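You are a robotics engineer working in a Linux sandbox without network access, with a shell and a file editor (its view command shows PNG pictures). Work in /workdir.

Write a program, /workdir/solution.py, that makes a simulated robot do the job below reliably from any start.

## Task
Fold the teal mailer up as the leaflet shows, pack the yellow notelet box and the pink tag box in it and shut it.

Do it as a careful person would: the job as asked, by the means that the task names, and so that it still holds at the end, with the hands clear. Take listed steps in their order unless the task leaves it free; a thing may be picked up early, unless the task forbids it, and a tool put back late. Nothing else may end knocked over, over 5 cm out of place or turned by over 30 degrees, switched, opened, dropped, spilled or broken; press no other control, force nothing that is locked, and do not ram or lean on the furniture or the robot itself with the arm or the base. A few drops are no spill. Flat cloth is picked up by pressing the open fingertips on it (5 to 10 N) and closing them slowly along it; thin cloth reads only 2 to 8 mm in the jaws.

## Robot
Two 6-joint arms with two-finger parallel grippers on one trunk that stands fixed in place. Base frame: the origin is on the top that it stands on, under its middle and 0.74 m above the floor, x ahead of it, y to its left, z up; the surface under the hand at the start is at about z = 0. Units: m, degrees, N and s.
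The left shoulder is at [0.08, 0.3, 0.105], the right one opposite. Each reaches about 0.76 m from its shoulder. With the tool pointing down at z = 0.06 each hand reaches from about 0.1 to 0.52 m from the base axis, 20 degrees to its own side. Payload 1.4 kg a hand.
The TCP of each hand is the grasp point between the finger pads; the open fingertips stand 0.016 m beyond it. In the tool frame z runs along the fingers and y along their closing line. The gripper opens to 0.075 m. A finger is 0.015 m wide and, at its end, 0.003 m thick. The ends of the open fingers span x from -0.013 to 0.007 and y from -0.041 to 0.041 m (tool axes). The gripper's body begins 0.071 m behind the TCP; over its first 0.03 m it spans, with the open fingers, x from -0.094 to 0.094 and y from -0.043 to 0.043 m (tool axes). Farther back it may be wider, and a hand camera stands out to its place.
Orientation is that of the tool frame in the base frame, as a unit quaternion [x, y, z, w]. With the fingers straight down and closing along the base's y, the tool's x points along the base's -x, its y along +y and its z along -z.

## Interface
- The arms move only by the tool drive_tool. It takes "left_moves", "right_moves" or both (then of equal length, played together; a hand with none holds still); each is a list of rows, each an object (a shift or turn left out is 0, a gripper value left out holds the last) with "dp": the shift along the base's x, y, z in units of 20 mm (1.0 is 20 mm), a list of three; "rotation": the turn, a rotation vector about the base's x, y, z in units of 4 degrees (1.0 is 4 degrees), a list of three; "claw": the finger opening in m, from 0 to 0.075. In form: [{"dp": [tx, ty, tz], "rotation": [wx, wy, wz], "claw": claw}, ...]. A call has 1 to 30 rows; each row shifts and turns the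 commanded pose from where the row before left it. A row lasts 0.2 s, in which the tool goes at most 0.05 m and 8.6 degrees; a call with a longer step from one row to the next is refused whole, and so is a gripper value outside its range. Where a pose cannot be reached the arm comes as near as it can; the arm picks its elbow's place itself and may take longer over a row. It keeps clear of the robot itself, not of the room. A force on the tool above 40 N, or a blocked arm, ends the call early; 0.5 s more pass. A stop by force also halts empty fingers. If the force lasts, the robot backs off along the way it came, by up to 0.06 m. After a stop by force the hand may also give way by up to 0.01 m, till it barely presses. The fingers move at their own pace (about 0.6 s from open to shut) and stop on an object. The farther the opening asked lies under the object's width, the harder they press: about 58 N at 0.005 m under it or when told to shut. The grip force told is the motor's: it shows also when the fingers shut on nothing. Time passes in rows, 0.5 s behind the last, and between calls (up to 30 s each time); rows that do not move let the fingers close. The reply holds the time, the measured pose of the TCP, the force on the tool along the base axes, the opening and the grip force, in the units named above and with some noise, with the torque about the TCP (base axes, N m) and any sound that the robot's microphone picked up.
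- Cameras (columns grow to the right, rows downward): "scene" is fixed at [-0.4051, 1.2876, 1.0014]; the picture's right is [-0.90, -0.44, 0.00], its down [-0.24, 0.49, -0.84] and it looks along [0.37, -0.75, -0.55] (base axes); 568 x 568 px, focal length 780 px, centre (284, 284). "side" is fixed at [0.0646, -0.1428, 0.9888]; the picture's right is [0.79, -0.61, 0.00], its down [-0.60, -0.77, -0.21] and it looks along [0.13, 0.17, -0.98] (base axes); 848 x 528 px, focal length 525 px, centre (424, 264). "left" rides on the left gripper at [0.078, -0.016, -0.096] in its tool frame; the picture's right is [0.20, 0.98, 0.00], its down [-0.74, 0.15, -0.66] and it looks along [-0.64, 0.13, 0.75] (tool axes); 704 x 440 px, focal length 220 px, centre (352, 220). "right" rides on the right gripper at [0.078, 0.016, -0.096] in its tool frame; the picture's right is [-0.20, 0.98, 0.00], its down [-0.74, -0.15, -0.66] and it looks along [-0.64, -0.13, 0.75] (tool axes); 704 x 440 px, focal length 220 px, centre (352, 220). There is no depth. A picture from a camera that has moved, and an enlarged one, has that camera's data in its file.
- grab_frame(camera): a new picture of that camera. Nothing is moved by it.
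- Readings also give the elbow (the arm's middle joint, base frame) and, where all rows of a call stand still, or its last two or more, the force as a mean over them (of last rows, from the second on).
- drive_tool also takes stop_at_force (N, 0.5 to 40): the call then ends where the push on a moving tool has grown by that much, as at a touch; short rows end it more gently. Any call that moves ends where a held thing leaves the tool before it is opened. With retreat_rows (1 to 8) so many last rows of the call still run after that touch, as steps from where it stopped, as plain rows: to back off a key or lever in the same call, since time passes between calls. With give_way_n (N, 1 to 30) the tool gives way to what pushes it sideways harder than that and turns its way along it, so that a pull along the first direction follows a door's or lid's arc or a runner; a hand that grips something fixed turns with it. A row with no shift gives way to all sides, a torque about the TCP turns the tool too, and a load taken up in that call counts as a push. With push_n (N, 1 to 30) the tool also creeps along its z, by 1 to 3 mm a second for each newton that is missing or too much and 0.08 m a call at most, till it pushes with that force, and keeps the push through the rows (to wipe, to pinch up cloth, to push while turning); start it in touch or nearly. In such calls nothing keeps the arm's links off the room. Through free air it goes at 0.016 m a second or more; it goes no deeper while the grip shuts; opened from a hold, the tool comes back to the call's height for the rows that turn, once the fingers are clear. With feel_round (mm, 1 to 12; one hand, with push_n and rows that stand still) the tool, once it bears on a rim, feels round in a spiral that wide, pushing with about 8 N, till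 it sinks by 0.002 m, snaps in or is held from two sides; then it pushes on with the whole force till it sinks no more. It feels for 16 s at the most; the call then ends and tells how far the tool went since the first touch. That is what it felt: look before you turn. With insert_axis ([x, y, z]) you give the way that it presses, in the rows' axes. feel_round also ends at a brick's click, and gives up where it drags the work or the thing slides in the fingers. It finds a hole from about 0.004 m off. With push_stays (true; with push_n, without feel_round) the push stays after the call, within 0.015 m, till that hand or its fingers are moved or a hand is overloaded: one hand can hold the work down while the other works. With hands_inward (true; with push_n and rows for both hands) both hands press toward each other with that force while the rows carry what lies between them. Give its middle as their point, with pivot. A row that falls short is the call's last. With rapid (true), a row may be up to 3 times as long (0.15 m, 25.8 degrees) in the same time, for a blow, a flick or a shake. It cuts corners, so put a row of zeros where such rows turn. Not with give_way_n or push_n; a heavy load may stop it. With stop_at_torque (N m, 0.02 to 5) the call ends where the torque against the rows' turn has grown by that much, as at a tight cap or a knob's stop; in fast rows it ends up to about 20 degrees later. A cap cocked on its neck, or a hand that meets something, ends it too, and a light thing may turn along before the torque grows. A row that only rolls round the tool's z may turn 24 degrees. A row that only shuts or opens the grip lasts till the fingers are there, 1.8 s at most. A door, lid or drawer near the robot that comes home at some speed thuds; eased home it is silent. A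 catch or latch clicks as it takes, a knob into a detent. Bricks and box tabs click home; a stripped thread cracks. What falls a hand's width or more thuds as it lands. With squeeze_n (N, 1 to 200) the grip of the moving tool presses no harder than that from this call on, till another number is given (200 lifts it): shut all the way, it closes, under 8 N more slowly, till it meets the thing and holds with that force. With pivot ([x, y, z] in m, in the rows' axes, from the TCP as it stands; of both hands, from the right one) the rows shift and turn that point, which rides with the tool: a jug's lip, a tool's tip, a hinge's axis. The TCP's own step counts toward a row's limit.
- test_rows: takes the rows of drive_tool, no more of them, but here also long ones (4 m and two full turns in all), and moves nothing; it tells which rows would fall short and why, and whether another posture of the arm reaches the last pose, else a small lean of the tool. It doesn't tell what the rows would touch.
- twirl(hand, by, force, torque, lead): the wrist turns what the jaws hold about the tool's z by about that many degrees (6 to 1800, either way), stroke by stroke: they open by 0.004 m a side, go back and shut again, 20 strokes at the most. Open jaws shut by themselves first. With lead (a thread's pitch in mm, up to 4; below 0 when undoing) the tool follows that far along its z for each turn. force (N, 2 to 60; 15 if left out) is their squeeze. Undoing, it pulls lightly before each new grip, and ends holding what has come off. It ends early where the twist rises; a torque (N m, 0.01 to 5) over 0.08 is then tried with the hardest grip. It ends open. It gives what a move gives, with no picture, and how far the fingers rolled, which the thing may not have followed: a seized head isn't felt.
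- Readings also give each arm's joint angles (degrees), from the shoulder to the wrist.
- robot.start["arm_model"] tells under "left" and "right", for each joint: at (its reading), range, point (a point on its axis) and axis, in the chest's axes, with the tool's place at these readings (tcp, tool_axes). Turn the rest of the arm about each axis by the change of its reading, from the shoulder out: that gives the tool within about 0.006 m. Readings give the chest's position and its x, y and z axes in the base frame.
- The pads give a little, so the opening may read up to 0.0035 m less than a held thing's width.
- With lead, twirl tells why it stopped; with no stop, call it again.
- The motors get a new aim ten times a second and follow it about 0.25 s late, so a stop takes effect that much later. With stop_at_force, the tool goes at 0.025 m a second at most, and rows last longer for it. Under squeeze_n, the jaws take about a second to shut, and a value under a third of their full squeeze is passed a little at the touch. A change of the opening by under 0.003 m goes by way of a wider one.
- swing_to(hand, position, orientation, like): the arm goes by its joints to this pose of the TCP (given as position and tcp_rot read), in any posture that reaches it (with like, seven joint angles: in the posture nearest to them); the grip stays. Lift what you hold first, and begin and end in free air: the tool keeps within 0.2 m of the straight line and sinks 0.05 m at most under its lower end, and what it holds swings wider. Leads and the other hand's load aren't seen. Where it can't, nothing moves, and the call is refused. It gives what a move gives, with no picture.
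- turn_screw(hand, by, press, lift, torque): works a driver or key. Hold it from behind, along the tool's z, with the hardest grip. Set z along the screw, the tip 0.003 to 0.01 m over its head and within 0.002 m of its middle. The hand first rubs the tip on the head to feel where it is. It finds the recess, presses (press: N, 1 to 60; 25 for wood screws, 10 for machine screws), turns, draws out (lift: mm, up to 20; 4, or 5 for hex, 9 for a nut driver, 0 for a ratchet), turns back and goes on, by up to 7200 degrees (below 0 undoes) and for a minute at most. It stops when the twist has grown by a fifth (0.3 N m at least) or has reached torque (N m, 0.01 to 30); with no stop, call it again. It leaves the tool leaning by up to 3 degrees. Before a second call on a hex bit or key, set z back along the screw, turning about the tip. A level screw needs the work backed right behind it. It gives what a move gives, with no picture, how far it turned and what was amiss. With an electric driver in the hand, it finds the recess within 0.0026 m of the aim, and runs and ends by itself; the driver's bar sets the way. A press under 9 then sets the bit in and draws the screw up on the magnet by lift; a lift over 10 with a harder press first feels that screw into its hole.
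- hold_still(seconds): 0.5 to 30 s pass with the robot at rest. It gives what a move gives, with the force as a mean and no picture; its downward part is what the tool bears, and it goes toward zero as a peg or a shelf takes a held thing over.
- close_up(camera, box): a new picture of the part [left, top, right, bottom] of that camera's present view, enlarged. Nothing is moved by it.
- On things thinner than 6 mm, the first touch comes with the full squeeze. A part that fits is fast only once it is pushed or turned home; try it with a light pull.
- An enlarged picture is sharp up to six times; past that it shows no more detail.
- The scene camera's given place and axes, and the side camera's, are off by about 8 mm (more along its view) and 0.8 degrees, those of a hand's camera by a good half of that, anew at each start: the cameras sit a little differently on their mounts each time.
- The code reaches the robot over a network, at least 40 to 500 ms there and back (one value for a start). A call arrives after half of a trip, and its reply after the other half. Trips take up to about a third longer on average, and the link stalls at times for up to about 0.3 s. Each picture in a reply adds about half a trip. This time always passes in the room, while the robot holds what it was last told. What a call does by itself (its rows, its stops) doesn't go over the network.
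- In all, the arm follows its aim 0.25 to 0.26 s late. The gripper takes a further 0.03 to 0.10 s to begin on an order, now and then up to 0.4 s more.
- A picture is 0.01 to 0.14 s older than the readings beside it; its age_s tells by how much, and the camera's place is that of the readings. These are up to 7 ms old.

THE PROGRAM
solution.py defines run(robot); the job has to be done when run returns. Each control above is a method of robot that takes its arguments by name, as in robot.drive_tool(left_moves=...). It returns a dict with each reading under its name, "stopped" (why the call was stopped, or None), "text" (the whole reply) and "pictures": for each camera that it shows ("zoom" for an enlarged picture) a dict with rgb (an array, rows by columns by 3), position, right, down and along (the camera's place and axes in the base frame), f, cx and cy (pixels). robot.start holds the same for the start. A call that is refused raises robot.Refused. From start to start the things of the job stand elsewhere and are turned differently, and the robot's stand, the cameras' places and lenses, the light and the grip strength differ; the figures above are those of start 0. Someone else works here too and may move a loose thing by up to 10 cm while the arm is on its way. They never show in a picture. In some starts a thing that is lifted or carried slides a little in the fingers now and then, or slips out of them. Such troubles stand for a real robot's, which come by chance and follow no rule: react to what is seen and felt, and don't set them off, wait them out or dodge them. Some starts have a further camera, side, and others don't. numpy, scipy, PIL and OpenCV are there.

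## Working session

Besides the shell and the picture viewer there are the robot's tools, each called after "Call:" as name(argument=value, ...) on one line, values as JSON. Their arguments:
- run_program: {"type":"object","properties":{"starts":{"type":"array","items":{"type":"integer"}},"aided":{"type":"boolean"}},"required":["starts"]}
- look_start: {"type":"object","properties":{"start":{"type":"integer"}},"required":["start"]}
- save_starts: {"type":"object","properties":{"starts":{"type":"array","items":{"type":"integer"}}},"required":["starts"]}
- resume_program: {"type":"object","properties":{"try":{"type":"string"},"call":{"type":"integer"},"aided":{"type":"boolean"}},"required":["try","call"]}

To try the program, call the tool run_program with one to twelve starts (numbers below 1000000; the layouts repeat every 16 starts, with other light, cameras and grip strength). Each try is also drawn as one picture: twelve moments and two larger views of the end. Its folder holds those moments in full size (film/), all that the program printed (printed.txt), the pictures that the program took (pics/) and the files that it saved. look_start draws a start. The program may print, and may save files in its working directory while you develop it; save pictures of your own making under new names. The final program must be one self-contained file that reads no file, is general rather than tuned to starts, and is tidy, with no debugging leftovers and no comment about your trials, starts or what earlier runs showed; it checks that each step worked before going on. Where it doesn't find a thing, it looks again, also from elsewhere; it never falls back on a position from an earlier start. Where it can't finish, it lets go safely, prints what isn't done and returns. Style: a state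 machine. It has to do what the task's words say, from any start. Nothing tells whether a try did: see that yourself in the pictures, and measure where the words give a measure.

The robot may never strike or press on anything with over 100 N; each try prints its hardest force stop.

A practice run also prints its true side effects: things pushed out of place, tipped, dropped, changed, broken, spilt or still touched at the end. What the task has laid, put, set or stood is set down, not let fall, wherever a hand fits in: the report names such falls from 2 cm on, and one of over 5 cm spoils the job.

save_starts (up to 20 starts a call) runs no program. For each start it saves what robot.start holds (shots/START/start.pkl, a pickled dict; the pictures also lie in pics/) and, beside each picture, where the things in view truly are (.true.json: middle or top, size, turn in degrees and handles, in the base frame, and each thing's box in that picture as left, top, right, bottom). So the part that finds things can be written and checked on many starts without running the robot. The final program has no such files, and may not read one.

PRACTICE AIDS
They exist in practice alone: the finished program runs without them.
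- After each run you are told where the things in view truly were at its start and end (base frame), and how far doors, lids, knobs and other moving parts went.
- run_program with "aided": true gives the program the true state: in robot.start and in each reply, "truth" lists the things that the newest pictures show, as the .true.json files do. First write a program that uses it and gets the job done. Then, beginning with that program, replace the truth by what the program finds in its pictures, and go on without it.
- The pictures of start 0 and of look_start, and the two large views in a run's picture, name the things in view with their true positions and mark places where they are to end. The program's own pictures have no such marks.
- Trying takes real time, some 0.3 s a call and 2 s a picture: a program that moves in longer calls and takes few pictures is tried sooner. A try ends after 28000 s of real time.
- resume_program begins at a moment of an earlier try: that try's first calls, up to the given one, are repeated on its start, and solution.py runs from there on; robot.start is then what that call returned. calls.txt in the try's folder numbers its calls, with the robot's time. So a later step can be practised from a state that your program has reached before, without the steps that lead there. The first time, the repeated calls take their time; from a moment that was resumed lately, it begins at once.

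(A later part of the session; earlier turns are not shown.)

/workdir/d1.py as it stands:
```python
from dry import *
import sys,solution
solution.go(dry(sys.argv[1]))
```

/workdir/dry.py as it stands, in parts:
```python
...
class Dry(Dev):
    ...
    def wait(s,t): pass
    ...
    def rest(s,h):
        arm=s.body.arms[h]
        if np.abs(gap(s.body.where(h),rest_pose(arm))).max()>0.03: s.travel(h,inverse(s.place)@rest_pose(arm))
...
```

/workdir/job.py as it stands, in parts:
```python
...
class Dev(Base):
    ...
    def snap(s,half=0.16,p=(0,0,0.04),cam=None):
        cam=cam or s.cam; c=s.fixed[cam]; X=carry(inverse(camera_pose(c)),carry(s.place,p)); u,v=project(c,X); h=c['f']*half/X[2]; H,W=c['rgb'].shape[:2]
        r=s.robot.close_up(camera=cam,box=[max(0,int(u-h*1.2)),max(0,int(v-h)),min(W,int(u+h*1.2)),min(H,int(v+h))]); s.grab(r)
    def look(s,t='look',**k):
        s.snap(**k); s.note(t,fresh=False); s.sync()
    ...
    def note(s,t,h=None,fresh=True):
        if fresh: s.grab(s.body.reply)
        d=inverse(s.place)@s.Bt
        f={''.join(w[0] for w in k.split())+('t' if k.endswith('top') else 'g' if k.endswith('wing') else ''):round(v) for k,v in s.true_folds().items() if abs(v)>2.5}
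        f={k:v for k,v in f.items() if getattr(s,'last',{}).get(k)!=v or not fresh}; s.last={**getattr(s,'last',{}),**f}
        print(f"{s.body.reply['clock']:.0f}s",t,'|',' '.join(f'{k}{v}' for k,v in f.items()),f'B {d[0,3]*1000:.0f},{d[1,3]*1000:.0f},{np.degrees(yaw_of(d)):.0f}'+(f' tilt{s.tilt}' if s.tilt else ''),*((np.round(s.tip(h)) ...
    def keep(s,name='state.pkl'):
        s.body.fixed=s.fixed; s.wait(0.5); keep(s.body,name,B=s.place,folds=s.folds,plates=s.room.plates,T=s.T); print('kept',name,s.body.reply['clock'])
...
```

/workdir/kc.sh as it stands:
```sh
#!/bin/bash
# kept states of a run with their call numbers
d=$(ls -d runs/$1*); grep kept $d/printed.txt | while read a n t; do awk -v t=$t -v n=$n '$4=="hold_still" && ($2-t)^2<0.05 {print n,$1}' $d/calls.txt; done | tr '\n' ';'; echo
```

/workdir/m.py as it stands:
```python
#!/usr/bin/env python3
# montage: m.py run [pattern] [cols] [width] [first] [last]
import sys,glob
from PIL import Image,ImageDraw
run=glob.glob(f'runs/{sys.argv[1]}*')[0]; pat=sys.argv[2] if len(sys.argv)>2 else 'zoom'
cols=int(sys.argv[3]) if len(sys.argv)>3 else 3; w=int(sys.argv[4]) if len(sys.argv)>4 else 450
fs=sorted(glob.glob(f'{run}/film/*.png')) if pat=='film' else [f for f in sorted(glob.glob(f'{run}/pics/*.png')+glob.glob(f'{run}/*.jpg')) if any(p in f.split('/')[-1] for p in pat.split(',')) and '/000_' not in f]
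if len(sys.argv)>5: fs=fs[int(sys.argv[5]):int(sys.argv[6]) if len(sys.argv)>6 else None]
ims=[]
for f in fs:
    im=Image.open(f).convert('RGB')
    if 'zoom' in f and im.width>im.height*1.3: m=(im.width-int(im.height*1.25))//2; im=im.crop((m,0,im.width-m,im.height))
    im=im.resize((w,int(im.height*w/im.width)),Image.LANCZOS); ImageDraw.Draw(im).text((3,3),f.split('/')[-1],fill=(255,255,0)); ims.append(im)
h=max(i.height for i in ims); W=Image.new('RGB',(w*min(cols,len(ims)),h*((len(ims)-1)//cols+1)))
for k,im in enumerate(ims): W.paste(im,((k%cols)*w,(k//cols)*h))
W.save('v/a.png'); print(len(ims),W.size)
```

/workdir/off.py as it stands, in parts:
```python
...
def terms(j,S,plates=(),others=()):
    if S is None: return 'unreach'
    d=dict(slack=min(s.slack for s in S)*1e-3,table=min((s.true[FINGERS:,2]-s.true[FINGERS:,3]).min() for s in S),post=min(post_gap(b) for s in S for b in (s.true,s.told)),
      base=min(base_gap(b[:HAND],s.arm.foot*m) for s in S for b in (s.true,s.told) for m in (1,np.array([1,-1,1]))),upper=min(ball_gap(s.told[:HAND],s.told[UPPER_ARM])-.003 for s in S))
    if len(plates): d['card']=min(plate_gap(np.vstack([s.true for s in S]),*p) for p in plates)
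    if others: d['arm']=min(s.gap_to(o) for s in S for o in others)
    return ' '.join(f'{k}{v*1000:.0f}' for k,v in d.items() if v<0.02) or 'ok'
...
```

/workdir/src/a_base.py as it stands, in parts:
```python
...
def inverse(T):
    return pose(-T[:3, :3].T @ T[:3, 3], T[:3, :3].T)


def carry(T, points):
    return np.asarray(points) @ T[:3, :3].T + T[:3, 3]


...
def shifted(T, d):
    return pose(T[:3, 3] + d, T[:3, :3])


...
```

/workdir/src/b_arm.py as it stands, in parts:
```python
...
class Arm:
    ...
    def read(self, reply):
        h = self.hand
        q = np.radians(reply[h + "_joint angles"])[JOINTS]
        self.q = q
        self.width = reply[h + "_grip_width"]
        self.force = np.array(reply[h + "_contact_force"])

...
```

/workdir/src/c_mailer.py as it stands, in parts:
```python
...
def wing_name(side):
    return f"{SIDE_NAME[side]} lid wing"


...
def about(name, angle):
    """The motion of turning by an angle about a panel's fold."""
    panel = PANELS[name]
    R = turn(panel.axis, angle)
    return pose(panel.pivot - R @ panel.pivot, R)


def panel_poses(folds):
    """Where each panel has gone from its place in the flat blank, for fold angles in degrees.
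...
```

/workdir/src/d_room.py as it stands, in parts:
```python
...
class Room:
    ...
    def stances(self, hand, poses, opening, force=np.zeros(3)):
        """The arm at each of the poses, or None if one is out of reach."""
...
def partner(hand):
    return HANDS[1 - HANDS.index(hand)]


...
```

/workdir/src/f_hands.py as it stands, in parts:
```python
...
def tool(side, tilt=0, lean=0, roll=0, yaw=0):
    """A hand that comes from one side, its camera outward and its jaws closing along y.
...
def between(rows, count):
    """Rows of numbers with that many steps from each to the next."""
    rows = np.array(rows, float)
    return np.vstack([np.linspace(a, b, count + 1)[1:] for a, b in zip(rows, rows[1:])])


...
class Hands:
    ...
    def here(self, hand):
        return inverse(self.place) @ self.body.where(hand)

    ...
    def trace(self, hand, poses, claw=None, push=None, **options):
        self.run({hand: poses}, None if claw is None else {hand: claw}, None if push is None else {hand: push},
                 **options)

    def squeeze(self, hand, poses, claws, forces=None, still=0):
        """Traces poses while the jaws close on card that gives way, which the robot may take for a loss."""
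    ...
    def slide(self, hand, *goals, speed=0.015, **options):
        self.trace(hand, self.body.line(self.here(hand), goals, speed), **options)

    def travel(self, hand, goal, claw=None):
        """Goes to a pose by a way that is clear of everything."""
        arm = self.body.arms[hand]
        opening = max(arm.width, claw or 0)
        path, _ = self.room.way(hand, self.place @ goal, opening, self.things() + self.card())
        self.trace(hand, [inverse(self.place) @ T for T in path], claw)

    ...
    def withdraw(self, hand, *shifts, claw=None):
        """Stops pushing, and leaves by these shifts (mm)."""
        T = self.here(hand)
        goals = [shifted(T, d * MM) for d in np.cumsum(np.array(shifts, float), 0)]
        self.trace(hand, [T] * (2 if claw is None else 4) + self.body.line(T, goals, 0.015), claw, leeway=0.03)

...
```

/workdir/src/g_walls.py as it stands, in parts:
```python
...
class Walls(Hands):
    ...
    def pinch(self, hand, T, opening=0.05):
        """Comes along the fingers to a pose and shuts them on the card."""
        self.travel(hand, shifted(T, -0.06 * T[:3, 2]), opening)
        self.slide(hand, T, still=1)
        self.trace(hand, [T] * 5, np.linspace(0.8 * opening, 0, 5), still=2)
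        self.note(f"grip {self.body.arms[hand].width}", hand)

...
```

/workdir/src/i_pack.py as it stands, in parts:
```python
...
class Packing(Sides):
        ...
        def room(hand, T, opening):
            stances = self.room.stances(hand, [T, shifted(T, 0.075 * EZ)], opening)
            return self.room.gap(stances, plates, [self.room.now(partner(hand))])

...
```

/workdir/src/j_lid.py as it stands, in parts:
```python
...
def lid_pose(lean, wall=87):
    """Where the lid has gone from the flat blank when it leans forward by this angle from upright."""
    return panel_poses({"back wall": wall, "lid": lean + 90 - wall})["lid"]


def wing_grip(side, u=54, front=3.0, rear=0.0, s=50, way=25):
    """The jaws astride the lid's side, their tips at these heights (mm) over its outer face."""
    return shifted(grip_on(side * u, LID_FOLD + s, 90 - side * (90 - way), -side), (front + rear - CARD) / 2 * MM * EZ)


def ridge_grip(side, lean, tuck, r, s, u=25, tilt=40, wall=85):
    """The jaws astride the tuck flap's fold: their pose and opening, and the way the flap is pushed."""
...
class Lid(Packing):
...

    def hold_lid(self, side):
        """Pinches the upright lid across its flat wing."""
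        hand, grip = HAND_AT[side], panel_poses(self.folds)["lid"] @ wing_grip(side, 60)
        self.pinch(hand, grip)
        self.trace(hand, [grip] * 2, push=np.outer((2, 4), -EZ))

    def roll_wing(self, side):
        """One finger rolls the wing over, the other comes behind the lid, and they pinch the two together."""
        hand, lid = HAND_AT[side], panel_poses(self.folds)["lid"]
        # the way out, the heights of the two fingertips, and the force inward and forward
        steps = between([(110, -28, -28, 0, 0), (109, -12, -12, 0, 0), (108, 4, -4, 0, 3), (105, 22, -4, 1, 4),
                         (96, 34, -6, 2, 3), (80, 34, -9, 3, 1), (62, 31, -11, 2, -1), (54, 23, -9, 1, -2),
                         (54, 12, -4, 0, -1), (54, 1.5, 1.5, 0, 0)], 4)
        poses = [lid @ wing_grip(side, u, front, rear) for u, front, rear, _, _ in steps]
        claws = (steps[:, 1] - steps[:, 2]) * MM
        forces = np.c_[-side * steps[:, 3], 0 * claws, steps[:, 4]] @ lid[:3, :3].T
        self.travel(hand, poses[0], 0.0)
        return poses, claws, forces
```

View /workdir/v/a.png

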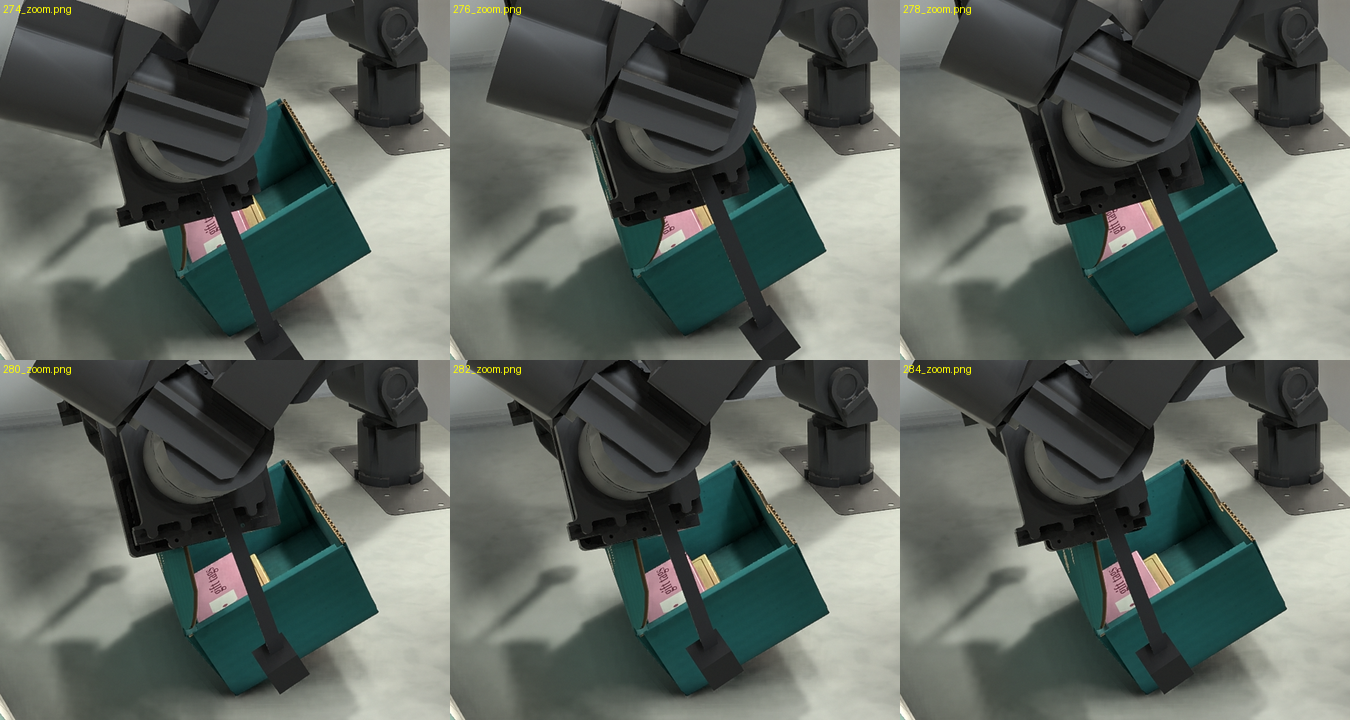

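```bash
cd /workdir; python3 - <<'E'
p='src/j_lid.py'; s=open(p).read()
a=s.index("    def hold_lid"); 
s=s[:a]+'''    def hold_lid(self, side):
        """Pinches the upright lid across its flat wing. Returns the grip on the flat blank."""
        grip = wing_grip(side, 60)
        self.pinch(HAND_AT[side], panel_poses(self.folds)["lid"] @ grip)
        return grip

    def roll_wing(self, side, held):
        """One finger rolls the wing over, the other comes behind the lid, and they pinch the two together."""
        hand = HAND_AT[side]

        def lid():
            return self.here(partner(hand)) @ inverse(held)

        # the way out, the heights of the two fingertips, and the force inward and forward
        stages = np.array([(110, -28, -28, 0, 0), (108, -4, -6, 0, 1), (106, 16, -4, 1, 4), (98, 27, -6, 2, 3),
                           (80, 31, -9, 3, 1), (60, 28, -11, 2, -1), (54, 15, -7, 0, -1), (54, 1.5, 1.5, 0, 0)])
        self.travel(hand, lid() @ wing_grip(side, *stages[0, :3]), 0.0)
        for first, last in ((0, 2), (2, 3), (3, 5), (5, 7)):
            steps, T = between(stages[first:last + 1], 4), lid()
            self.squeeze(hand, [T @ wing_grip(side, *step[:3]) for step in steps], (steps[:, 1] - steps[:, 2]) * MM,
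                         np.c_[-side * steps[:, 3], np.zeros(len(steps)), steps[:, 4]] @ T[:3, :3].T)
            self.note(f"{last} {np.round(carry(inverse(lid()), self.tip(hand, -EY) * MM) / MM)}", hand)
        self.squeeze(hand, [lid() @ wing_grip(side)] * 2, [0, 0], still=1)
        self.note(f"width {self.body.arms[hand].width}", hand)
        self.folds[wing_name(side)] = 172
        return inverse(lid()) @ self.here(hand)

    def leave_lid(self, side):
        hand = HAND_AT[side]
        self.withdraw(hand, -100 * self.here(hand)[:3, 2], claw=0.04)
'''
open(p,'w').write(s)
E
cat > solution.py <<'E'
import sys; sys.path.insert(0,'/workdir')
from job import *
def go(j):
  j.look(half=.14)
  for n in BOXES: j.room.plates.pop(n,None)
  G={-1:j.hold_lid(-1)}
  G[1]=j.roll_wing(1,G[-1]); j.leave_lid(-1); j.note('left off','right')
  j.slide('right',lid_pose(-6,84)@G[1],speed=.004); j.note('centred','right')
  G[-1]=j.roll_wing(-1,G[1])
  j.snap(.13,(0,.03,.09))
  j.run({HAND_AT[s]:[lid_pose(a,84)@G[s] for a in range(-5,41,3)] for s in SIDES},pushes={h:-1.5*EZ for h in HANDS})
  j.snap(.13,(0,.03,.09)); j.note('tilted','left')
  j.room.G=G; j.T['G']=G
  j.keep('s9.pkl')
def run(robot): go(Dev(robot,'056_start6/s8.pkl'))
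E
python3 d1.py 056_start6/s8.pkl
```

```text
   squeeze/roll_wing/go right 8 P:right lid wing=8@7
   squeeze/roll_wing/go right 2 P:right lid wing=8@0
   squeeze/roll_wing/go left 8 P:left lid wing=8@7
   squeeze/roll_wing/go left 2 P:left lid wing=8@0
```

Call:
resume_program(try="056_start6", call=204, aided=true)

```text
start 6: the program ran to its end; ended at 569 s after 22 calls; force stops 0; side effects: order box lid is still touched; order box right dust is still touched; order box left dust is still touched; picture: runs/059_start6/film.png
truly, at the start (base frame, m): teal mailer middle [0.148, 0.029, 0.002], turned -102.0 degrees; yellow notelet box middle [0.258, 0.342, 0.009], turned -118.0 degrees; teal mailer inside top [0.152, 0.028, 0.003], turned -102.0 degrees; pink tag box middle [0.237, -0.314, 0.009], turned 84.0 degrees; teal mailer left lid wing middle [0.335, 0.09, 0.002], turned to 0.0 degrees (shut 90.0, open 0.0); teal mailer right lid wing middle [0.295, -0.102, 0.002], turned to 0.0 degrees (shut 90.0, open 0.0); teal mailer left back ear middle [0.253, 0.119, 0.002], turned to 0.0 degrees (shut 90.0, open 0.0); teal mailer left inner wall middle [0.185, 0.206, 0.002], turned to 0.0 degrees (shut 90.0, open 0.0); teal mailer left wall top middle [0.179, 0.175, 0.002], turned to 0.0 degrees (shut 90.0, open 0.0); teal mailer left outer wall middle [0.172, 0.144, 0.002], turned to -0.0 degrees (shut 90.0, open 0.0); teal mailer tuck flap middle [0.393, -0.022, 0.002], turned to -0.0 degrees (shut 90.0, open 0.0); teal mailer right back ear middle [0.208, -0.096, 0.002], turned to 0.0 degrees (shut 90.0, open 0.0); mailer leaflet middle [0.556, 0.011, 0.133], turned -80.0 degrees; teal mailer lid middle [0.314, -0.006, 0.002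], turned to -0.0 degrees (shut 90.0, open 0.0); teal mailer right inner wall middle [0.111, -0.149, 0.002], turned to 0.0 degrees (shut 90.0, open 0.0); teal mailer back wall middle [0.232, 0.011, 0.002], turned to -0.0 degrees (shut 90.0, open 0.0)
truly, at the end (base frame, m): teal mailer middle [0.257, -0.015, 0.002], turned -89.0 degrees; yellow notelet box middle [0.258, -0.018, 0.012], turned 91.0 degrees; teal mailer inside top [0.261, -0.015, 0.003], turned -89.0 degrees; pink tag box middle [0.263, -0.012, 0.029], turned -90.0 degrees; teal mailer left lid wing middle [0.281, 0.042, 0.1], turned to 172.0 degrees (shut 90.0, open 0.0); teal mailer right lid wing middle [0.282, -0.07, 0.1], turned to 172.0 degrees (shut 90.0, open 0.0); teal mailer right wall top middle [0.258, -0.1, 0.06], turned to 88.3 degrees (shut 90.0, open 0.0); teal mailer left wall top middle [0.256, 0.071, 0.06], turned to 87.0 degrees (shut 90.0, open 0.0); teal mailer right back ear middle [0.293, -0.099, 0.032], turned to 89.4 degrees (shut 90.0, open 0.0); teal mailer left back ear middle [0.291, 0.071, 0.032], turned to 89.4 degrees (shut 90.0, open 0.0); teal mailer lid middle [0.284, -0.014, 0.101], turned to 46.5 degrees (shut 90.0, open 0.0); teal mailer left inner wall middle [0.256, 0.067, 0.031], turned to 92.3 degrees (shut 90.0, open 0.0); teal mailer right inner wall middle [0.258, -0.096, 0.031], turned to 91.0 degrees (shut 90.0, open 0.0); teal mailer right outer wall middle [0.258, -0.103, 0.031], turned to 89.5 degrees (shut 90.0, open 0.0); teal mailer left outer wall middle [0.256, 0.074, 0.031], turned to 89.5 degrees (shut 90.0, open 0.0); teal mailer right front ear middle [0.225, -0.1, 0.031], turned to 89.5 degrees (shut 90.0, open 0.0)
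truly, parts that move: teal mailer left lid wing turns from 90 (shut) to 0 (open) degrees: 0 at the start, 0 to 172 on the way, 172 at the end; teal mailer right lid wing turns from 90 (shut) to 0 (open) degrees: 0 at the start, -1.2 to 172 on the way, 172 at the end; teal mailer left back ear turns from 90 (shut) to 0 (open) degrees: 0 at the start, 0 to 89.4 on the way, 89.4 at the end; teal mailer left inner wall turns from 90 (shut) to 0 (open) degrees: 0 at the start, 0 to 92.3 on the way, 92.3 at the end; teal mailer left wall top turns from 90 (shut) to 0 (open) degrees: 0 at the start, 0 to 87 on the way, 87 at the end; teal mailer left outer wall turns from 90 (shut) to 0 (open) degrees: -0 at the start, -0 to 89.5 on the way, 89.5 at the end; teal mailer tuck flap turns from 90 (shut) to 0 (open) degrees: -0 at the start, -0 to -0 on the way, -0 at the end; teal mailer right back ear turns from 90 (shut) to 0 (open) degrees: 0 at the start, 0 to 89.4 on the way, 89.4 at the end
526s look | lwtt87 lbe89 low90 riw91 rwtt88 row90 fw87 rfe90 B 0,0,0
534s grip 0.0022 | bw84 B 0,0,0 [-61  68 103] [ 1 -2 -1]
541s 2 [105. 157.  12.] | rlwg17 B -1,-4,-1 tilt1 [104  63 101] [3 5 1]
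542s 3 [100. 157.  21.] | rlwg38 l-3 B -1,-12,-3 tilt1 [ 99  53 103] [5 5 0]
544s 5 [ 65. 160.  31.] | rlwg122 B -4,-4,-1 [ 61  54 103] [3 2 1]
547s 7 [ 55. 157.   4.] | rlwg172 B -4,5,-0 [ 51  68 100] [ 2 -2  0]
548s width 0.0049 |  B -4,5,-0 [ 53  69 100] [ 1 -3  0]
551s left off |  B -5,6,-1 [53 69 99] [ 0 -3  0]
552s centred |  B -2,2,-3 [ 57  65 100] [-1  2  1]
556s 2 [-108.  157.    8.] | llwg23 B 1,-12,-1 [-106   60  100] [-1  5  0]
557s 3 [-98. 158.  26.] | llwg60 l-4 B 1,-18,0 [-96  44 102] [-2  5  0]
559s 5 [-60. 158.  30.] | llwg128 B 1,-17,-1 tilt2 [-58  46 102] [-2 -2  0]
562s 7 [-58. 156.   1.] | llwg172 l-3 B 1,-10,-2 [-55  59  98] [-1 -2  0]
563s width 0.0047 |  B 2,-11,-1 tilt1 [-55  58  99] [-2 -2 -1]
567s tilted | l46 B -0,-3,-0 [-58  28  89] [-1  0  3]
kept s9.pkl 568.6
```

```bash
cd /workdir; ./kc.sh 059
cat >> src/j_lid.py <<'E'

    def roll_tuck(self, side, held, lean=40):
        """One finger rolls the tuck flap over until the jaws are astride its fold."""
        hand, lid = HAND_AT[side], lid_pose(lean, 85)
        R = ridge_grip(side, lean, 115, 38, 42)[0][:3, :3]

        def finger(angle, over, opening):
            flap = lid @ about("tuck flap", angle)
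            point = carry(flap, np.array([side * 20, TUCK_FOLD + 38, -over]) * MM) / MM
            return at(point, R, -EY, opening * MM), flap[:3, 2]

        # the flap's angle, the height over it, the opening and the force
        stages = np.array([(0, 25, 30, 0), (5, 3, 40, 0), (25, 2, 50, 3), (50, 2, 60, 3), (75, 0, 66, 3), (95, 0, 60, 2),
                           (115, 0, 46, 1)])
        self.travel(hand, finger(*stages[0, :3])[0], 0.03)
        for first, last in ((0, 2), (2, 3), (3, 4), (4, 5), (5, 6)):
            moved = self.here(partner(hand)) @ inverse(lid @ held)
            steps = between(stages[first:last + 1], 5)
            poses, normals = zip(*[finger(*step[:3]) for step in steps])
            self.squeeze(hand, [moved @ T for T in poses], steps[:, 2] * MM, steps[:, 3:] * normals)
            self.snap(.13, (0, 0, .09)); self.note(f"{last}", hand)
E
cat > solution.py <<'E'
import sys; sys.path.insert(0,'/workdir')
from job import *
def go(j):
  G=j.T['G']; j.folds['lid']=46
  j.leave_lid(1); j.folds[wing_name(1)]=100
  j.snap(.13,(0,0,.09)); j.note('right off','left')
  j.roll_tuck(1,G[-1])
  j.folds['tuck flap']=115
  j.leave_lid(-1); j.folds[wing_name(-1)]=100; j.rest('left')
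  j.snap(.13,(0,0,.09)); j.note('left off','right'); j.keep('s10.pkl')
  S=between([(40,115,38,42),(52,113,38,44),(62,110,36,46),(68,106,30,46),(74,100,22,46)],4)
  for k in range(0,16,4):
    P=[ridge_grip(1,*s,u=20) for s in S[k:k+4]]
    j.squeeze('right',[p[0] for p in P],[p[1] for p in P],[(0,0.5,-2.5)]*4); j.snap(.13,(0,0,.07)); j.note(f'{S[k+3]}','right')
def run(robot): go(Dev(robot,'059_start6/s9.pkl'))
E
python3 d1.py 059_start6/s9.pkl
```

```text
s9.pkl 226;
   squeeze/roll_tuck/go right 5 P:tuck flap=7@4
   squeeze/go right 4 P:lid=5@3 P:tuck flap=7@3
```

Call:
resume_program(try="059_start6", call=226, aided=true)

```text
start 6: the program ran to its end; ended at 604 s after 25 calls; force stops 0; side effects: order box lid is still touched; picture: runs/060_start6/film.png
truly, at the start (base frame, m): teal mailer middle [0.148, 0.029, 0.002], turned -102.0 degrees; yellow notelet box middle [0.258, 0.342, 0.009], turned -118.0 degrees; teal mailer inside top [0.152, 0.028, 0.003], turned -102.0 degrees; pink tag box middle [0.237, -0.314, 0.009], turned 84.0 degrees; teal mailer left lid wing middle [0.335, 0.09, 0.002], turned to 0.0 degrees (shut 90.0, open 0.0); teal mailer right lid wing middle [0.295, -0.102, 0.002], turned to 0.0 degrees (shut 90.0, open 0.0); teal mailer left back ear middle [0.253, 0.119, 0.002], turned to 0.0 degrees (shut 90.0, open 0.0); teal mailer left inner wall middle [0.185, 0.206, 0.002], turned to 0.0 degrees (shut 90.0, open 0.0); teal mailer left wall top middle [0.179, 0.175, 0.002], turned to 0.0 degrees (shut 90.0, open 0.0); teal mailer left outer wall middle [0.172, 0.144, 0.002], turned to -0.0 degrees (shut 90.0, open 0.0); teal mailer tuck flap middle [0.393, -0.022, 0.002], turned to -0.0 degrees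 (shut 90.0, open 0.0); teal mailer right back ear middle [0.208, -0.096, 0.002], turned to 0.0 degrees (shut 90.0, open 0.0); mailer leaflet middle [0.556, 0.011, 0.133], turned -80.0 degrees; teal mailer lid middle [0.314, -0.006, 0.002], turned to -0.0 degrees (shut 90.0, open 0.0); teal mailer right inner wall middle [0.111, -0.149, 0.002], turned to 0.0 degrees (shut 90.0, open 0.0); teal mailer back wall middle [0.232, 0.011, 0.002], turned to -0.0 degrees (shut 90.0, open 0.0)
truly, at the end (base frame, m): teal mailer middle [0.273, -0.014, 0.002], turned -87.0 degrees; yellow notelet box middle [0.273, -0.018, 0.012], turned 93.0 degrees; pink tag box middle [0.277, -0.012, 0.029], turned -87.0 degrees; teal mailer tuck flap middle [0.224, -0.017, 0.07], turned to 92.0 degrees (shut 90.0, open 0.0); teal mailer lid middle [0.283, -0.014, 0.077], turned to 77.0 degrees (shut 90.0, open 0.0); teal mailer right lid wing middle [0.28, -0.086, 0.058], turned to 103.2 degrees (shut 90.0, open 0.0); teal mailer right wall top middle [0.277, -0.1, 0.06], turned to 88.3 degrees (shut 90.0, open 0.0); teal mailer front wall middle [0.214, -0.018, 0.03], turned to 86.7 degrees (shut 90.0, open 0.0); teal mailer right front ear middle [0.244, -0.101, 0.031], turned to 89.5 degrees (shut 90.0, open 0.0); teal mailer right inner wall middle [0.277, -0.096, 0.031], turned to 91.0 degrees (shut 90.0, open 0.0); teal mailer right outer wall middle [0.278, -0.103, 0.031], turned to 89.5 degrees (shut 90.0, open 0.0); teal mailer left lid wing middle [0.271, 0.058, 0.058], turned to 103.3 degrees (shut 90.0, open 0.0); teal mailer back wall middle [0.332, -0.011, 0.031], turned to 84.0 degrees (shut 90.0, open 0.0); teal mailer left wall top middle [0.268, 0.071, 0.06], turned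 to 86.9 degrees (shut 90.0, open 0.0); teal mailer left inner wall middle [0.268, 0.067, 0.031], turned to 92.3 degrees (shut 90.0, open 0.0); teal mailer left outer wall middle [0.267, 0.074, 0.031], turned to 89.5 degrees (shut 90.0, open 0.0)
truly, parts that move: teal mailer left lid wing turns from 90 (shut) to 0 (open) degrees: 0 at the start, 0 to 172 on the way, 103.3 at the end; teal mailer right lid wing turns from 90 (shut) to 0 (open) degrees: 0 at the start, -1.2 to 172 on the way, 103.2 at the end; teal mailer left back ear turns from 90 (shut) to 0 (open) degrees: 0 at the start, 0 to 89.4 on the way, 89.4 at the end; teal mailer left inner wall turns from 90 (shut) to 0 (open) degrees: 0 at the start, 0 to 92.3 on the way, 92.3 at the end; teal mailer left wall top turns from 90 (shut) to 0 (open) degrees: 0 at the start, 0 to 87 on the way, 86.9 at the end; teal mailer left outer wall turns from 90 (shut) to 0 (open) degrees: -0 at the start, -0 to 89.5 on the way, 89.5 at the end; teal mailer tuck flap turns from 90 (shut) to 0 (open) degrees: -0 at the start, -0 to 105.9 on the way, 92 at the end; teal mailer right back ear turns from 90 (shut) to 0 (open) degrees: 0 at the start, 0 to 0 on the way, 0 at the end
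572s right off | lwtt87 lbe89 rlwg103 low90 llwg172 riw91 rwtt88 row90 bw84 l47 fw87 B -0,-1,1 [-59  29  90] [-1  0  4]
578s 2 | tf12 l48 rfe90 B -0,-1,0 [ 19 -17 167] [0 2 6]
580s 3 | tf30 l49 B -0,-2,-0 [ 15 -17 155] [1 1 6]
582s 4 | tf70 B -0,-1,0 [ 13 -14 130] [ 0 -2  5]
584s 5 | tf87 B -1,3,1 [ 18 -16 113] [-1 -1  3]
586s 6 | tf106 B -1,5,2 [ 16  -5 112] [ 2 -2  6]
594s left off | llwg103 B -3,8,1 [ 14  -2 112] [ 2 -1  5]
kept s10.pkl 595.6
598s [ 52. 113.  38.  44.] | liw92 tf101 l60 B -1,9,1 [ 17 -12  97] [-1  2  3]
600s [ 62. 110.  36.  46.] | tf92 l72 B 0,11,2 [ 19 -18  83] [-1  1  3]
602s [ 68. 106.  30.  46.] | l77 B 0,12,2 [ 17 -17  78] [1 0 4]
604s [ 74. 100.  22.  46.] |  B -1,13,2 [ 17 -15  78] [ 1 -2  2]
```

```bash
cd /workdir; python3 m.py 060 zoom 4 400 3 11
```

```text
8 (1600, 640)
```

View /workdir/v/a.png

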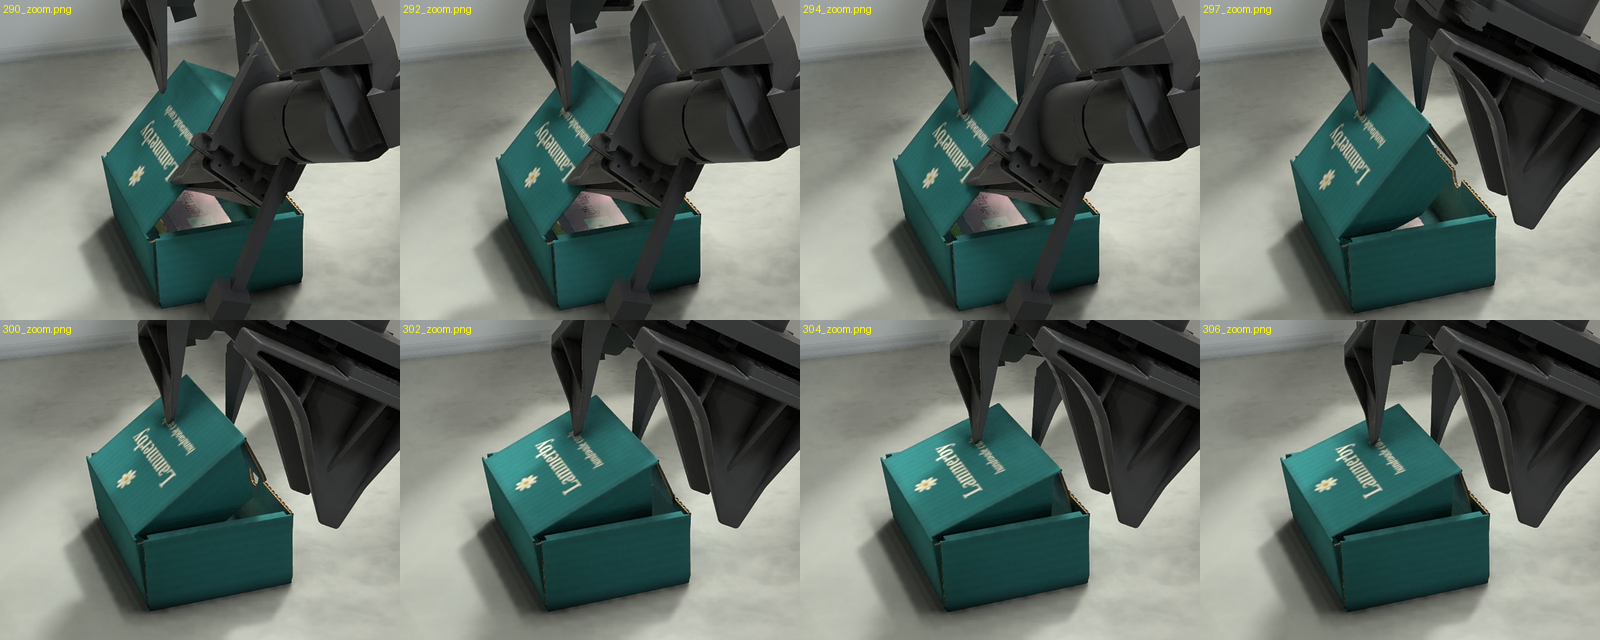

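```bash
cd /workdir; ./kc.sh 060; tail -12 runs/060_start6/calls.txt | cut -c1-80
cat > solution.py <<'E'
import sys; sys.path.insert(0,'/workdir')
from job import *
def go(j):
  S=between([(40,115,38,42),(52,115,38,44),(62,115,36,46),(68,112,31,46),(74,106,24,46)],4)
  for k in range(0,16,4):
    P=[ridge_grip(1,*s,u=20) for s in S[k:k+4]]
    j.squeeze('right',[shifted(p[0],0.008*EY) for p in P],[p[1]-0.004 for p in P],[(0,1,-4)]*4); j.snap(.13,(0,0,.07)); j.note(f'{S[k+3]}','right')
  rear=j.tip('right',EY); print(rear)
  S=between([(rear[2],30,44,4),(rear[2]-4,25,70,5),(61,10,70,8),(59,5,70,12)],4)
  j.squeeze('right',[at((rear[0],rear[1],z),tool(1,40,l),EY,o*MM) for z,l,o,f in S],S[:,2]*MM,np.outer(S[:,3],-EZ),still=2)
  j.snap(.13,(0,0,.07)); j.note('pressed','right'); j.wait(20); j.note('held','right')
  j.withdraw('right',(0,0,50)); j.look('off',half=.12); j.wait(20); j.look('later',half=.12)
def run(robot): go(Dev(robot,'060_start6/s10.pkl'))
E
python3 d1.py 060_start6/s10.pkl
```

```text
s10.pkl 243;
240 589.7 s drive_tool
241 594.1 s drive_tool
242 594.2 s close_up
243 595.6 s hold_still
244 597.5 s drive_tool
245 597.6 s close_up
246 599.8 s drive_tool
247 600.0 s close_up
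248 602.1 s drive_tool
249 602.3 s close_up
250 603.8 s drive_tool
251 604.0 s close_up
   squeeze/go right 4 P:lid=10@3
   squeeze/go right 4 P:lid=4@3 P:tuck flap=7@3
[19.9  6.2 77.8]
   squeeze/go right 12 P:lid=-8@11 P:tuck flap=-3@8 P:right lid wing=-7@11
   withdraw/go right 6 P:lid=-8@0 P:tuck flap=-2@0 P:right lid wing=-7@0
```

Call:
resume_program(try="060_start6", call=243, aided=true)

```text
start 6: the program ran to its end; ended at 651 s after 15 calls; force stops 0; side effects: order box lid is still touched; picture: runs/061_start6/film.png
truly, at the start (base frame, m): teal mailer middle [0.148, 0.029, 0.002], turned -102.0 degrees; yellow notelet box middle [0.258, 0.342, 0.009], turned -118.0 degrees; teal mailer inside top [0.152, 0.028, 0.003], turned -102.0 degrees; pink tag box middle [0.237, -0.314, 0.009], turned 84.0 degrees; teal mailer left lid wing middle [0.335, 0.09, 0.002], turned to 0.0 degrees (shut 90.0, open 0.0); teal mailer right lid wing middle [0.295, -0.102, 0.002], turned to 0.0 degrees (shut 90.0, open 0.0); teal mailer left back ear middle [0.253, 0.119, 0.002], turned to 0.0 degrees (shut 90.0, open 0.0); teal mailer left inner wall middle [0.185, 0.206, 0.002], turned to 0.0 degrees (shut 90.0, open 0.0); teal mailer left wall top middle [0.179, 0.175, 0.002], turned to 0.0 degrees (shut 90.0, open 0.0); teal mailer left outer wall middle [0.172, 0.144, 0.002], turned to -0.0 degrees (shut 90.0, open 0.0); teal mailer tuck flap middle [0.393, -0.022, 0.002], turned to -0.0 degrees (shut 90.0, open 0.0); teal mailer right back ear middle [0.208, -0.096, 0.002], turned to 0.0 degrees (shut 90.0, open 0.0); mailer leaflet middle [0.556, 0.011, 0.133], turned -80.0 degrees; teal mailer lid middle [0.314, -0.006, 0.002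], turned to -0.0 degrees (shut 90.0, open 0.0); teal mailer right inner wall middle [0.111, -0.149, 0.002], turned to 0.0 degrees (shut 90.0, open 0.0); teal mailer back wall middle [0.232, 0.011, 0.002], turned to -0.0 degrees (shut 90.0, open 0.0)
truly, at the end (base frame, m): teal mailer middle [0.29, -0.018, 0.002], turned -86.0 degrees; yellow notelet box middle [0.289, -0.022, 0.012], turned 94.0 degrees; pink tag box middle [0.293, -0.016, 0.029], turned -87.0 degrees; teal mailer tuck flap middle [0.235, -0.022, 0.115], turned to 41.9 degrees (shut 90.0, open 0.0); teal mailer lid middle [0.306, -0.017, 0.089], turned to 62.2 degrees (shut 90.0, open 0.0); teal mailer right lid wing middle [0.299, -0.09, 0.072], turned to 103.1 degrees (shut 90.0, open 0.0); teal mailer front wall middle [0.232, -0.023, 0.03], turned to 87.6 degrees (shut 90.0, open 0.0); teal mailer right wall top middle [0.296, -0.103, 0.06], turned to 88.3 degrees (shut 90.0, open 0.0); teal mailer right inner wall middle [0.296, -0.099, 0.031], turned to 91.0 degrees (shut 90.0, open 0.0); teal mailer right outer wall middle [0.297, -0.107, 0.031], turned to 89.5 degrees (shut 90.0, open 0.0); teal mailer left lid wing middle [0.288, 0.054, 0.072], turned to 103.2 degrees (shut 90.0, open 0.0); teal mailer left wall top middle [0.284, 0.067, 0.06], turned to 86.9 degrees (shut 90.0, open 0.0); teal mailer back wall middle [0.349, -0.014, 0.031], turned to 84.7 degrees (shut 90.0, open 0.0); teal mailer left inner wall middle [0.284, 0.063, 0.031], turned to 92.4 degrees (shut 90.0, open 0.0); teal mailer left outer wall middle [0.283, 0.07, 0.031], turned to 89.5 degrees (shut 90.0, open 0.0); teal mailer left back ear middle [0.318, 0.069, 0.031], turned to 89.4 degrees (shut 90.0, open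 0.0)
truly, parts that move: teal mailer left lid wing turns from 90 (shut) to 0 (open) degrees: 0 at the start, 0 to 172 on the way, 103.2 at the end; teal mailer right lid wing turns from 90 (shut) to 0 (open) degrees: 0 at the start, 0 to 172 on the way, 103.1 at the end; teal mailer left back ear turns from 90 (shut) to 0 (open) degrees: 0 at the start, 0 to 89.4 on the way, 89.4 at the end; teal mailer left inner wall turns from 90 (shut) to 0 (open) degrees: 0 at the start, 0 to 92.4 on the way, 92.4 at the end; teal mailer left wall top turns from 90 (shut) to 0 (open) degrees: 0 at the start, 0 to 87 on the way, 86.9 at the end; teal mailer left outer wall turns from 90 (shut) to 0 (open) degrees: -0 at the start, -0 to 89.5 on the way, 89.5 at the end; teal mailer tuck flap turns from 90 (shut) to 0 (open) degrees: -0 at the start, -0 to 105.1 on the way, 41.9 at the end; teal mailer right back ear turns from 90 (shut) to 0 (open) degrees: 0 at the start, 0 to 89.5 on the way, 89.4 at the end
597s [ 52. 115.  38.  44.] | liw92 lwtt87 rlwg103 llwg103 rbe89 riw91 rwtt88 row90 tf98 bw84 l68 fw87 B 3,20,3 [23 -5 91] [-1  1  4]
599s [ 62. 115.  36.  46.] | rbe90 tf67 l82 B 3,28,3 [ 27 -12  75] [-2  1  3]
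601s [ 68. 112.  31.  46.] | tf64 l84 B 4,29,3 [ 26 -12  73] [0 0 3]
603s [ 74. 106.  24.  46.] | tf55 l86 B 4,29,3 [ 21 -13  69] [ 2 -2  2]
[20.6  8.4 75. ]
607s pressed | rbe89 tf21 bw85 l92 fw88 B 5,30,3 [ 22 -23  57] [ 2 -1 13]
628s held | tf19 B 4,30,3 [ 22 -23  58] [ 1 -2 13]
630s off | liw92 lwtt87 rlwg103 llwg103 rbe89 riw91 rwtt88 row90 tf42 bw85 l63 fw88 B 4,30,3
651s later | liw92 lwtt87 rlwg103 llwg103 rbe89 riw91 rwtt88 row90 tf42 bw85 l62 fw88 B 0,0,0
```

```bash
cd /workdir; cat > solution.py <<'E'
import sys; sys.path.insert(0,'/workdir')
from job import *
def go(j):
  j.folds.update({'lid':47,'tuck flap':105})
  stop=lambda v,z=35: at((20,v,z),tool(-1,40))
  j.travel('left',stop(100,45),0.0); j.slide('left',stop(84),speed=.008)
  j.trace('left',[stop(v) for v in (81,78,76,74,73,73)],push=np.outer((0,1,2,2,3,3),-EY),still=1); j.note('stop','left')
  S=between([(40,115,38,42),(52,115,38,44),(62,113,36,46),(68,108,30,46),(74,102,23,46)],4)
  for k in range(0,16,4):
    P=[ridge_grip(1,*s,u=15) for s in S[k:k+4]]
    j.squeeze('right',[p[0] for p in P],[p[1]-0.002 for p in P],[(0,2,-4)]*4); j.snap(.13,(0,0,.07)); j.note(f'{S[k+3]}','right')
  rear=j.tip('right',EY); print(rear)
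  S=between([(rear[2],30,44,4),(rear[2]-4,25,70,5),(61,10,70,8),(59,5,70,12)],4)
  j.squeeze('right',[at((rear[0],rear[1],z),tool(1,40,l),EY,o*MM) for z,l,o,f in S],S[:,2]*MM,np.outer(S[:,3],-EZ),still=2)
  j.snap(.13,(0,0,.07)); j.note('pressed','right'); j.withdraw('left',(0,15,0),(-30,0,50)); j.wait(20); j.note('held','right')
  j.withdraw('right',(0,0,50)); j.look('off',half=.12); j.wait(20); j.look('later',half=.12)
def run(robot): go(Dev(robot,'060_start6/s10.pkl'))
E
python3 d1.py 060_start6/s10.pkl
```

```text
   go left 3 arm=7@2
   go left 6 arm=-5@5
   squeeze/go right 4 arm=0@0
   squeeze/go right 4 P:lid=6@3 P:tuck flap=6@3
[15.  -0.8 78.1]
   squeeze/go right 12 P:lid=-6@11 P:tuck flap=-8@11 P:right lid wing=-2@11
   withdraw/go right 6 P:lid=-6@1 P:tuck flap=-8@0 P:right lid wing=-1@0
```

```bash
cd /workdir; cat > d2.py <<'E'
from off import *
j=Dev(type('F',(),dict(start={'truth':[],'clock':0})),'060_start6/s10.pkl')
for place in (j.place,WORK_PLACE):
 j.place=place
 for rt in (40,50):
  R=j.stances('right',[ridge_grip(1,*s,u=15,tilt=rt)[0] for s in ((40,115,38,42),(62,113,36,46))],.046,(0,2,-4))
  for u in (15,0):
    print(rt,u,[(tilt,lean,terms(j,j.stances('left',[at((u,73,35),tool(-1,tilt,lean))],0,(0,-3,0)),others=R)) for tilt in (45,55) for lean in (0,-12)])
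E
python3 d2.py
```

```text
40 15 [(45, 0, 'arm-0'), (45, -12, 'ok'), (55, 0, 'arm18'), (55, -12, 'ok')]
40 0 [(45, 0, 'arm11'), (45, -12, 'ok'), (55, 0, 'ok'), (55, -12, 'ok')]
50 15 [(45, 0, 'arm8'), (45, -12, 'ok'), (55, 0, 'ok'), (55, -12, 'ok')]
50 0 [(45, 0, 'arm19'), (45, -12, 'ok'), (55, 0, 'ok'), (55, -12, 'ok')]
40 15 [(45, 0, 'arm1'), (45, -12, 'ok'), (55, 0, 'arm18'), (55, -12, 'ok')]
40 0 [(45, 0, 'arm11'), (45, -12, 'ok'), (55, 0, 'ok'), (55, -12, 'ok')]
50 15 [(45, 0, 'arm8'), (45, -12, 'ok'), (55, 0, 'ok'), (55, -12, 'ok')]
50 0 [(45, 0, 'arm19'), (45, -12, 'ok'), (55, 0, 'ok'), (55, -12, 'ok')]
```

```bash
cd /workdir; sed -i 's/at((20,v,z),tool(-1,40))/at((18,v-3,z),tool(-1,52,-8))/' solution.py; python3 d1.py 060_start6/s10.pkl
```

```text
   squeeze/go right 4 P:lid=6@3 P:tuck flap=6@3
[15.  -0.8 78.1]
   squeeze/go right 12 P:lid=-6@11 P:tuck flap=-8@11 P:right lid wing=-2@11
   withdraw/go right 6 P:lid=-6@1 P:tuck flap=-8@0 P:right lid wing=-1@0
```

Call:
resume_program(try="060_start6", call=243, aided=true)

```text
start 6: the program ran to its end; ended at 661 s after 19 calls; force stops 0; side effects: none; picture: runs/062_start6/film.png
truly, at the start (base frame, m): teal mailer middle [0.148, 0.029, 0.002], turned -102.0 degrees; yellow notelet box middle [0.258, 0.342, 0.009], turned -118.0 degrees; teal mailer inside top [0.152, 0.028, 0.003], turned -102.0 degrees; pink tag box middle [0.237, -0.314, 0.009], turned 84.0 degrees; teal mailer left lid wing middle [0.335, 0.09, 0.002], turned to 0.0 degrees (shut 90.0, open 0.0); teal mailer right lid wing middle [0.295, -0.102, 0.002], turned to 0.0 degrees (shut 90.0, open 0.0); teal mailer left back ear middle [0.253, 0.119, 0.002], turned to 0.0 degrees (shut 90.0, open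 0.0); teal mailer left inner wall middle [0.185, 0.206, 0.002], turned to 0.0 degrees (shut 90.0, open 0.0); teal mailer left wall top middle [0.179, 0.175, 0.002], turned to 0.0 degrees (shut 90.0, open 0.0); teal mailer left outer wall middle [0.172, 0.144, 0.002], turned to -0.0 degrees (shut 90.0, open 0.0); teal mailer tuck flap middle [0.393, -0.022, 0.002], turned to -0.0 degrees (shut 90.0, open 0.0); teal mailer right back ear middle [0.208, -0.096, 0.002], turned to 0.0 degrees (shut 90.0, open 0.0); mailer leaflet middle [0.556, 0.011, 0.133], turned -80.0 degrees; teal mailer lid middle [0.314, -0.006, 0.002], turned to -0.0 degrees (shut 90.0, open 0.0); teal mailer right inner wall middle [0.111, -0.149, 0.002], turned to 0.0 degrees (shut 90.0, open 0.0); teal mailer back wall middle [0.232, 0.011, 0.002], turned to -0.0 degrees (shut 90.0, open 0.0)
truly, at the end (base frame, m): teal mailer middle [0.26, -0.013, 0.002], turned -86.0 degrees; pink tag box middle [0.265, -0.011, 0.029], turned -87.0 degrees; teal mailer lid middle [0.267, -0.013, 0.057], turned to 98.0 degrees (shut 90.0, open 0.0); teal mailer back wall middle [0.319, -0.009, 0.031], turned to 84.4 degrees (shut 90.0, open 0.0); teal mailer right wall top middle [0.265, -0.098, 0.06], turned to 88.3 degrees (shut 90.0, open 0.0); teal mailer right lid wing middle [0.272, -0.085, 0.036], turned to 103.1 degrees (shut 90.0, open 0.0); teal mailer tuck flap middle [0.21, -0.016, 0.029], turned to 80.5 degrees (shut 90.0, open 0.0); teal mailer right front ear middle [0.231, -0.1, 0.032], turned to 89.4 degrees (shut 90.0, open 0.0); teal mailer front wall middle [0.201, -0.017, 0.03], turned to 84.0 degrees (shut 90.0, open 0.0); teal mailer right inner wall middle [0.265, -0.094, 0.031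], turned to 91.0 degrees (shut 90.0, open 0.0); teal mailer right outer wall middle [0.266, -0.101, 0.031], turned to 89.5 degrees (shut 90.0, open 0.0); teal mailer left back ear middle [0.289, 0.074, 0.032], turned to 89.4 degrees (shut 90.0, open 0.0); teal mailer right back ear middle [0.3, -0.096, 0.032], turned to 89.4 degrees (shut 90.0, open 0.0); teal mailer left lid wing middle [0.263, 0.059, 0.036], turned to 103.2 degrees (shut 90.0, open 0.0); teal mailer left wall top middle [0.255, 0.072, 0.06], turned to 86.8 degrees (shut 90.0, open 0.0); teal mailer left inner wall middle [0.255, 0.068, 0.031], turned to 92.5 degrees (shut 90.0, open 0.0)
truly, parts that move: teal mailer left lid wing turns from 90 (shut) to 0 (open) degrees: 0 at the start, 0 to 103.4 on the way, 103.2 at the end; teal mailer right lid wing turns from 90 (shut) to 0 (open) degrees: 0 at the start, 0 to 103.3 on the way, 103.1 at the end; teal mailer left back ear turns from 90 (shut) to 0 (open) degrees: 0 at the start, 0 to 89.5 on the way, 89.4 at the end; teal mailer left inner wall turns from 90 (shut) to 0 (open) degrees: 0 at the start, 0 to 92.5 on the way, 92.5 at the end; teal mailer left wall top turns from 90 (shut) to 0 (open) degrees: 0 at the start, 0 to 86.9 on the way, 86.8 at the end; teal mailer left outer wall turns from 90 (shut) to 0 (open) degrees: -0 at the start, -0 to -0 on the way, -0 at the end; teal mailer tuck flap turns from 90 (shut) to 0 (open) degrees: -0 at the start, -0 to 114.5 on the way, 80.5 at the end; teal mailer right back ear turns from 90 (shut) to 0 (open) degrees: 0 at the start, 0 to 89.5 on the way, 89.4 at the end
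602s stop | liw92 lbe90 rlwg103 llwg103 rbe90 riw91 rwtt88 row90 tf107 bw84 l49 fw87 B -5,7,2 [20 76 34] [1 6 1]
604s [ 52. 115.  38.  44.] | lbe89 rbe89 tf113 l61 B -3,3,2 [ 16 -12  94] [ 0 -1  6]
607s [ 62. 113.  36.  46.] | l67 B -2,2,2 [ 17 -15  83] [-2  0  4]
609s [ 68. 108.  30.  46.] | lwtt87 tf114 l74 B -2,2,2 [ 16 -18  75] [ 0 -1  4]
610s [ 74. 102.  23.  46.] | tf113 l78 B -2,1,2 [ 16 -18  73] [ 1 -2  4]
[16.4  4.7 79.1]
615s pressed | tf81 l98 fw84 B -2,0,3 [ 22 -23  53] [ 1 -1 10]
638s held | tf80 rfe89 B -2,0,3 [ 21 -24  53] [ 0 -1 10]
640s off | lbe89 rlwg103 llwg103 rbe89 riw91 rwtt88 row90 tf80 bw84 l98 fw84 rfe89 B -2,0,3
661s later | lbe89 rlwg103 llwg103 rbe89 riw91 rwtt88 row90 tf80 bw84 l98 fw84 rfe89 B 0,0,-0
```

```bash
cd /workdir; python3 m.py 062 zoom 3 500 1 7; cp solution.py exp_062.py
```

```text
6 (1500, 800)
```

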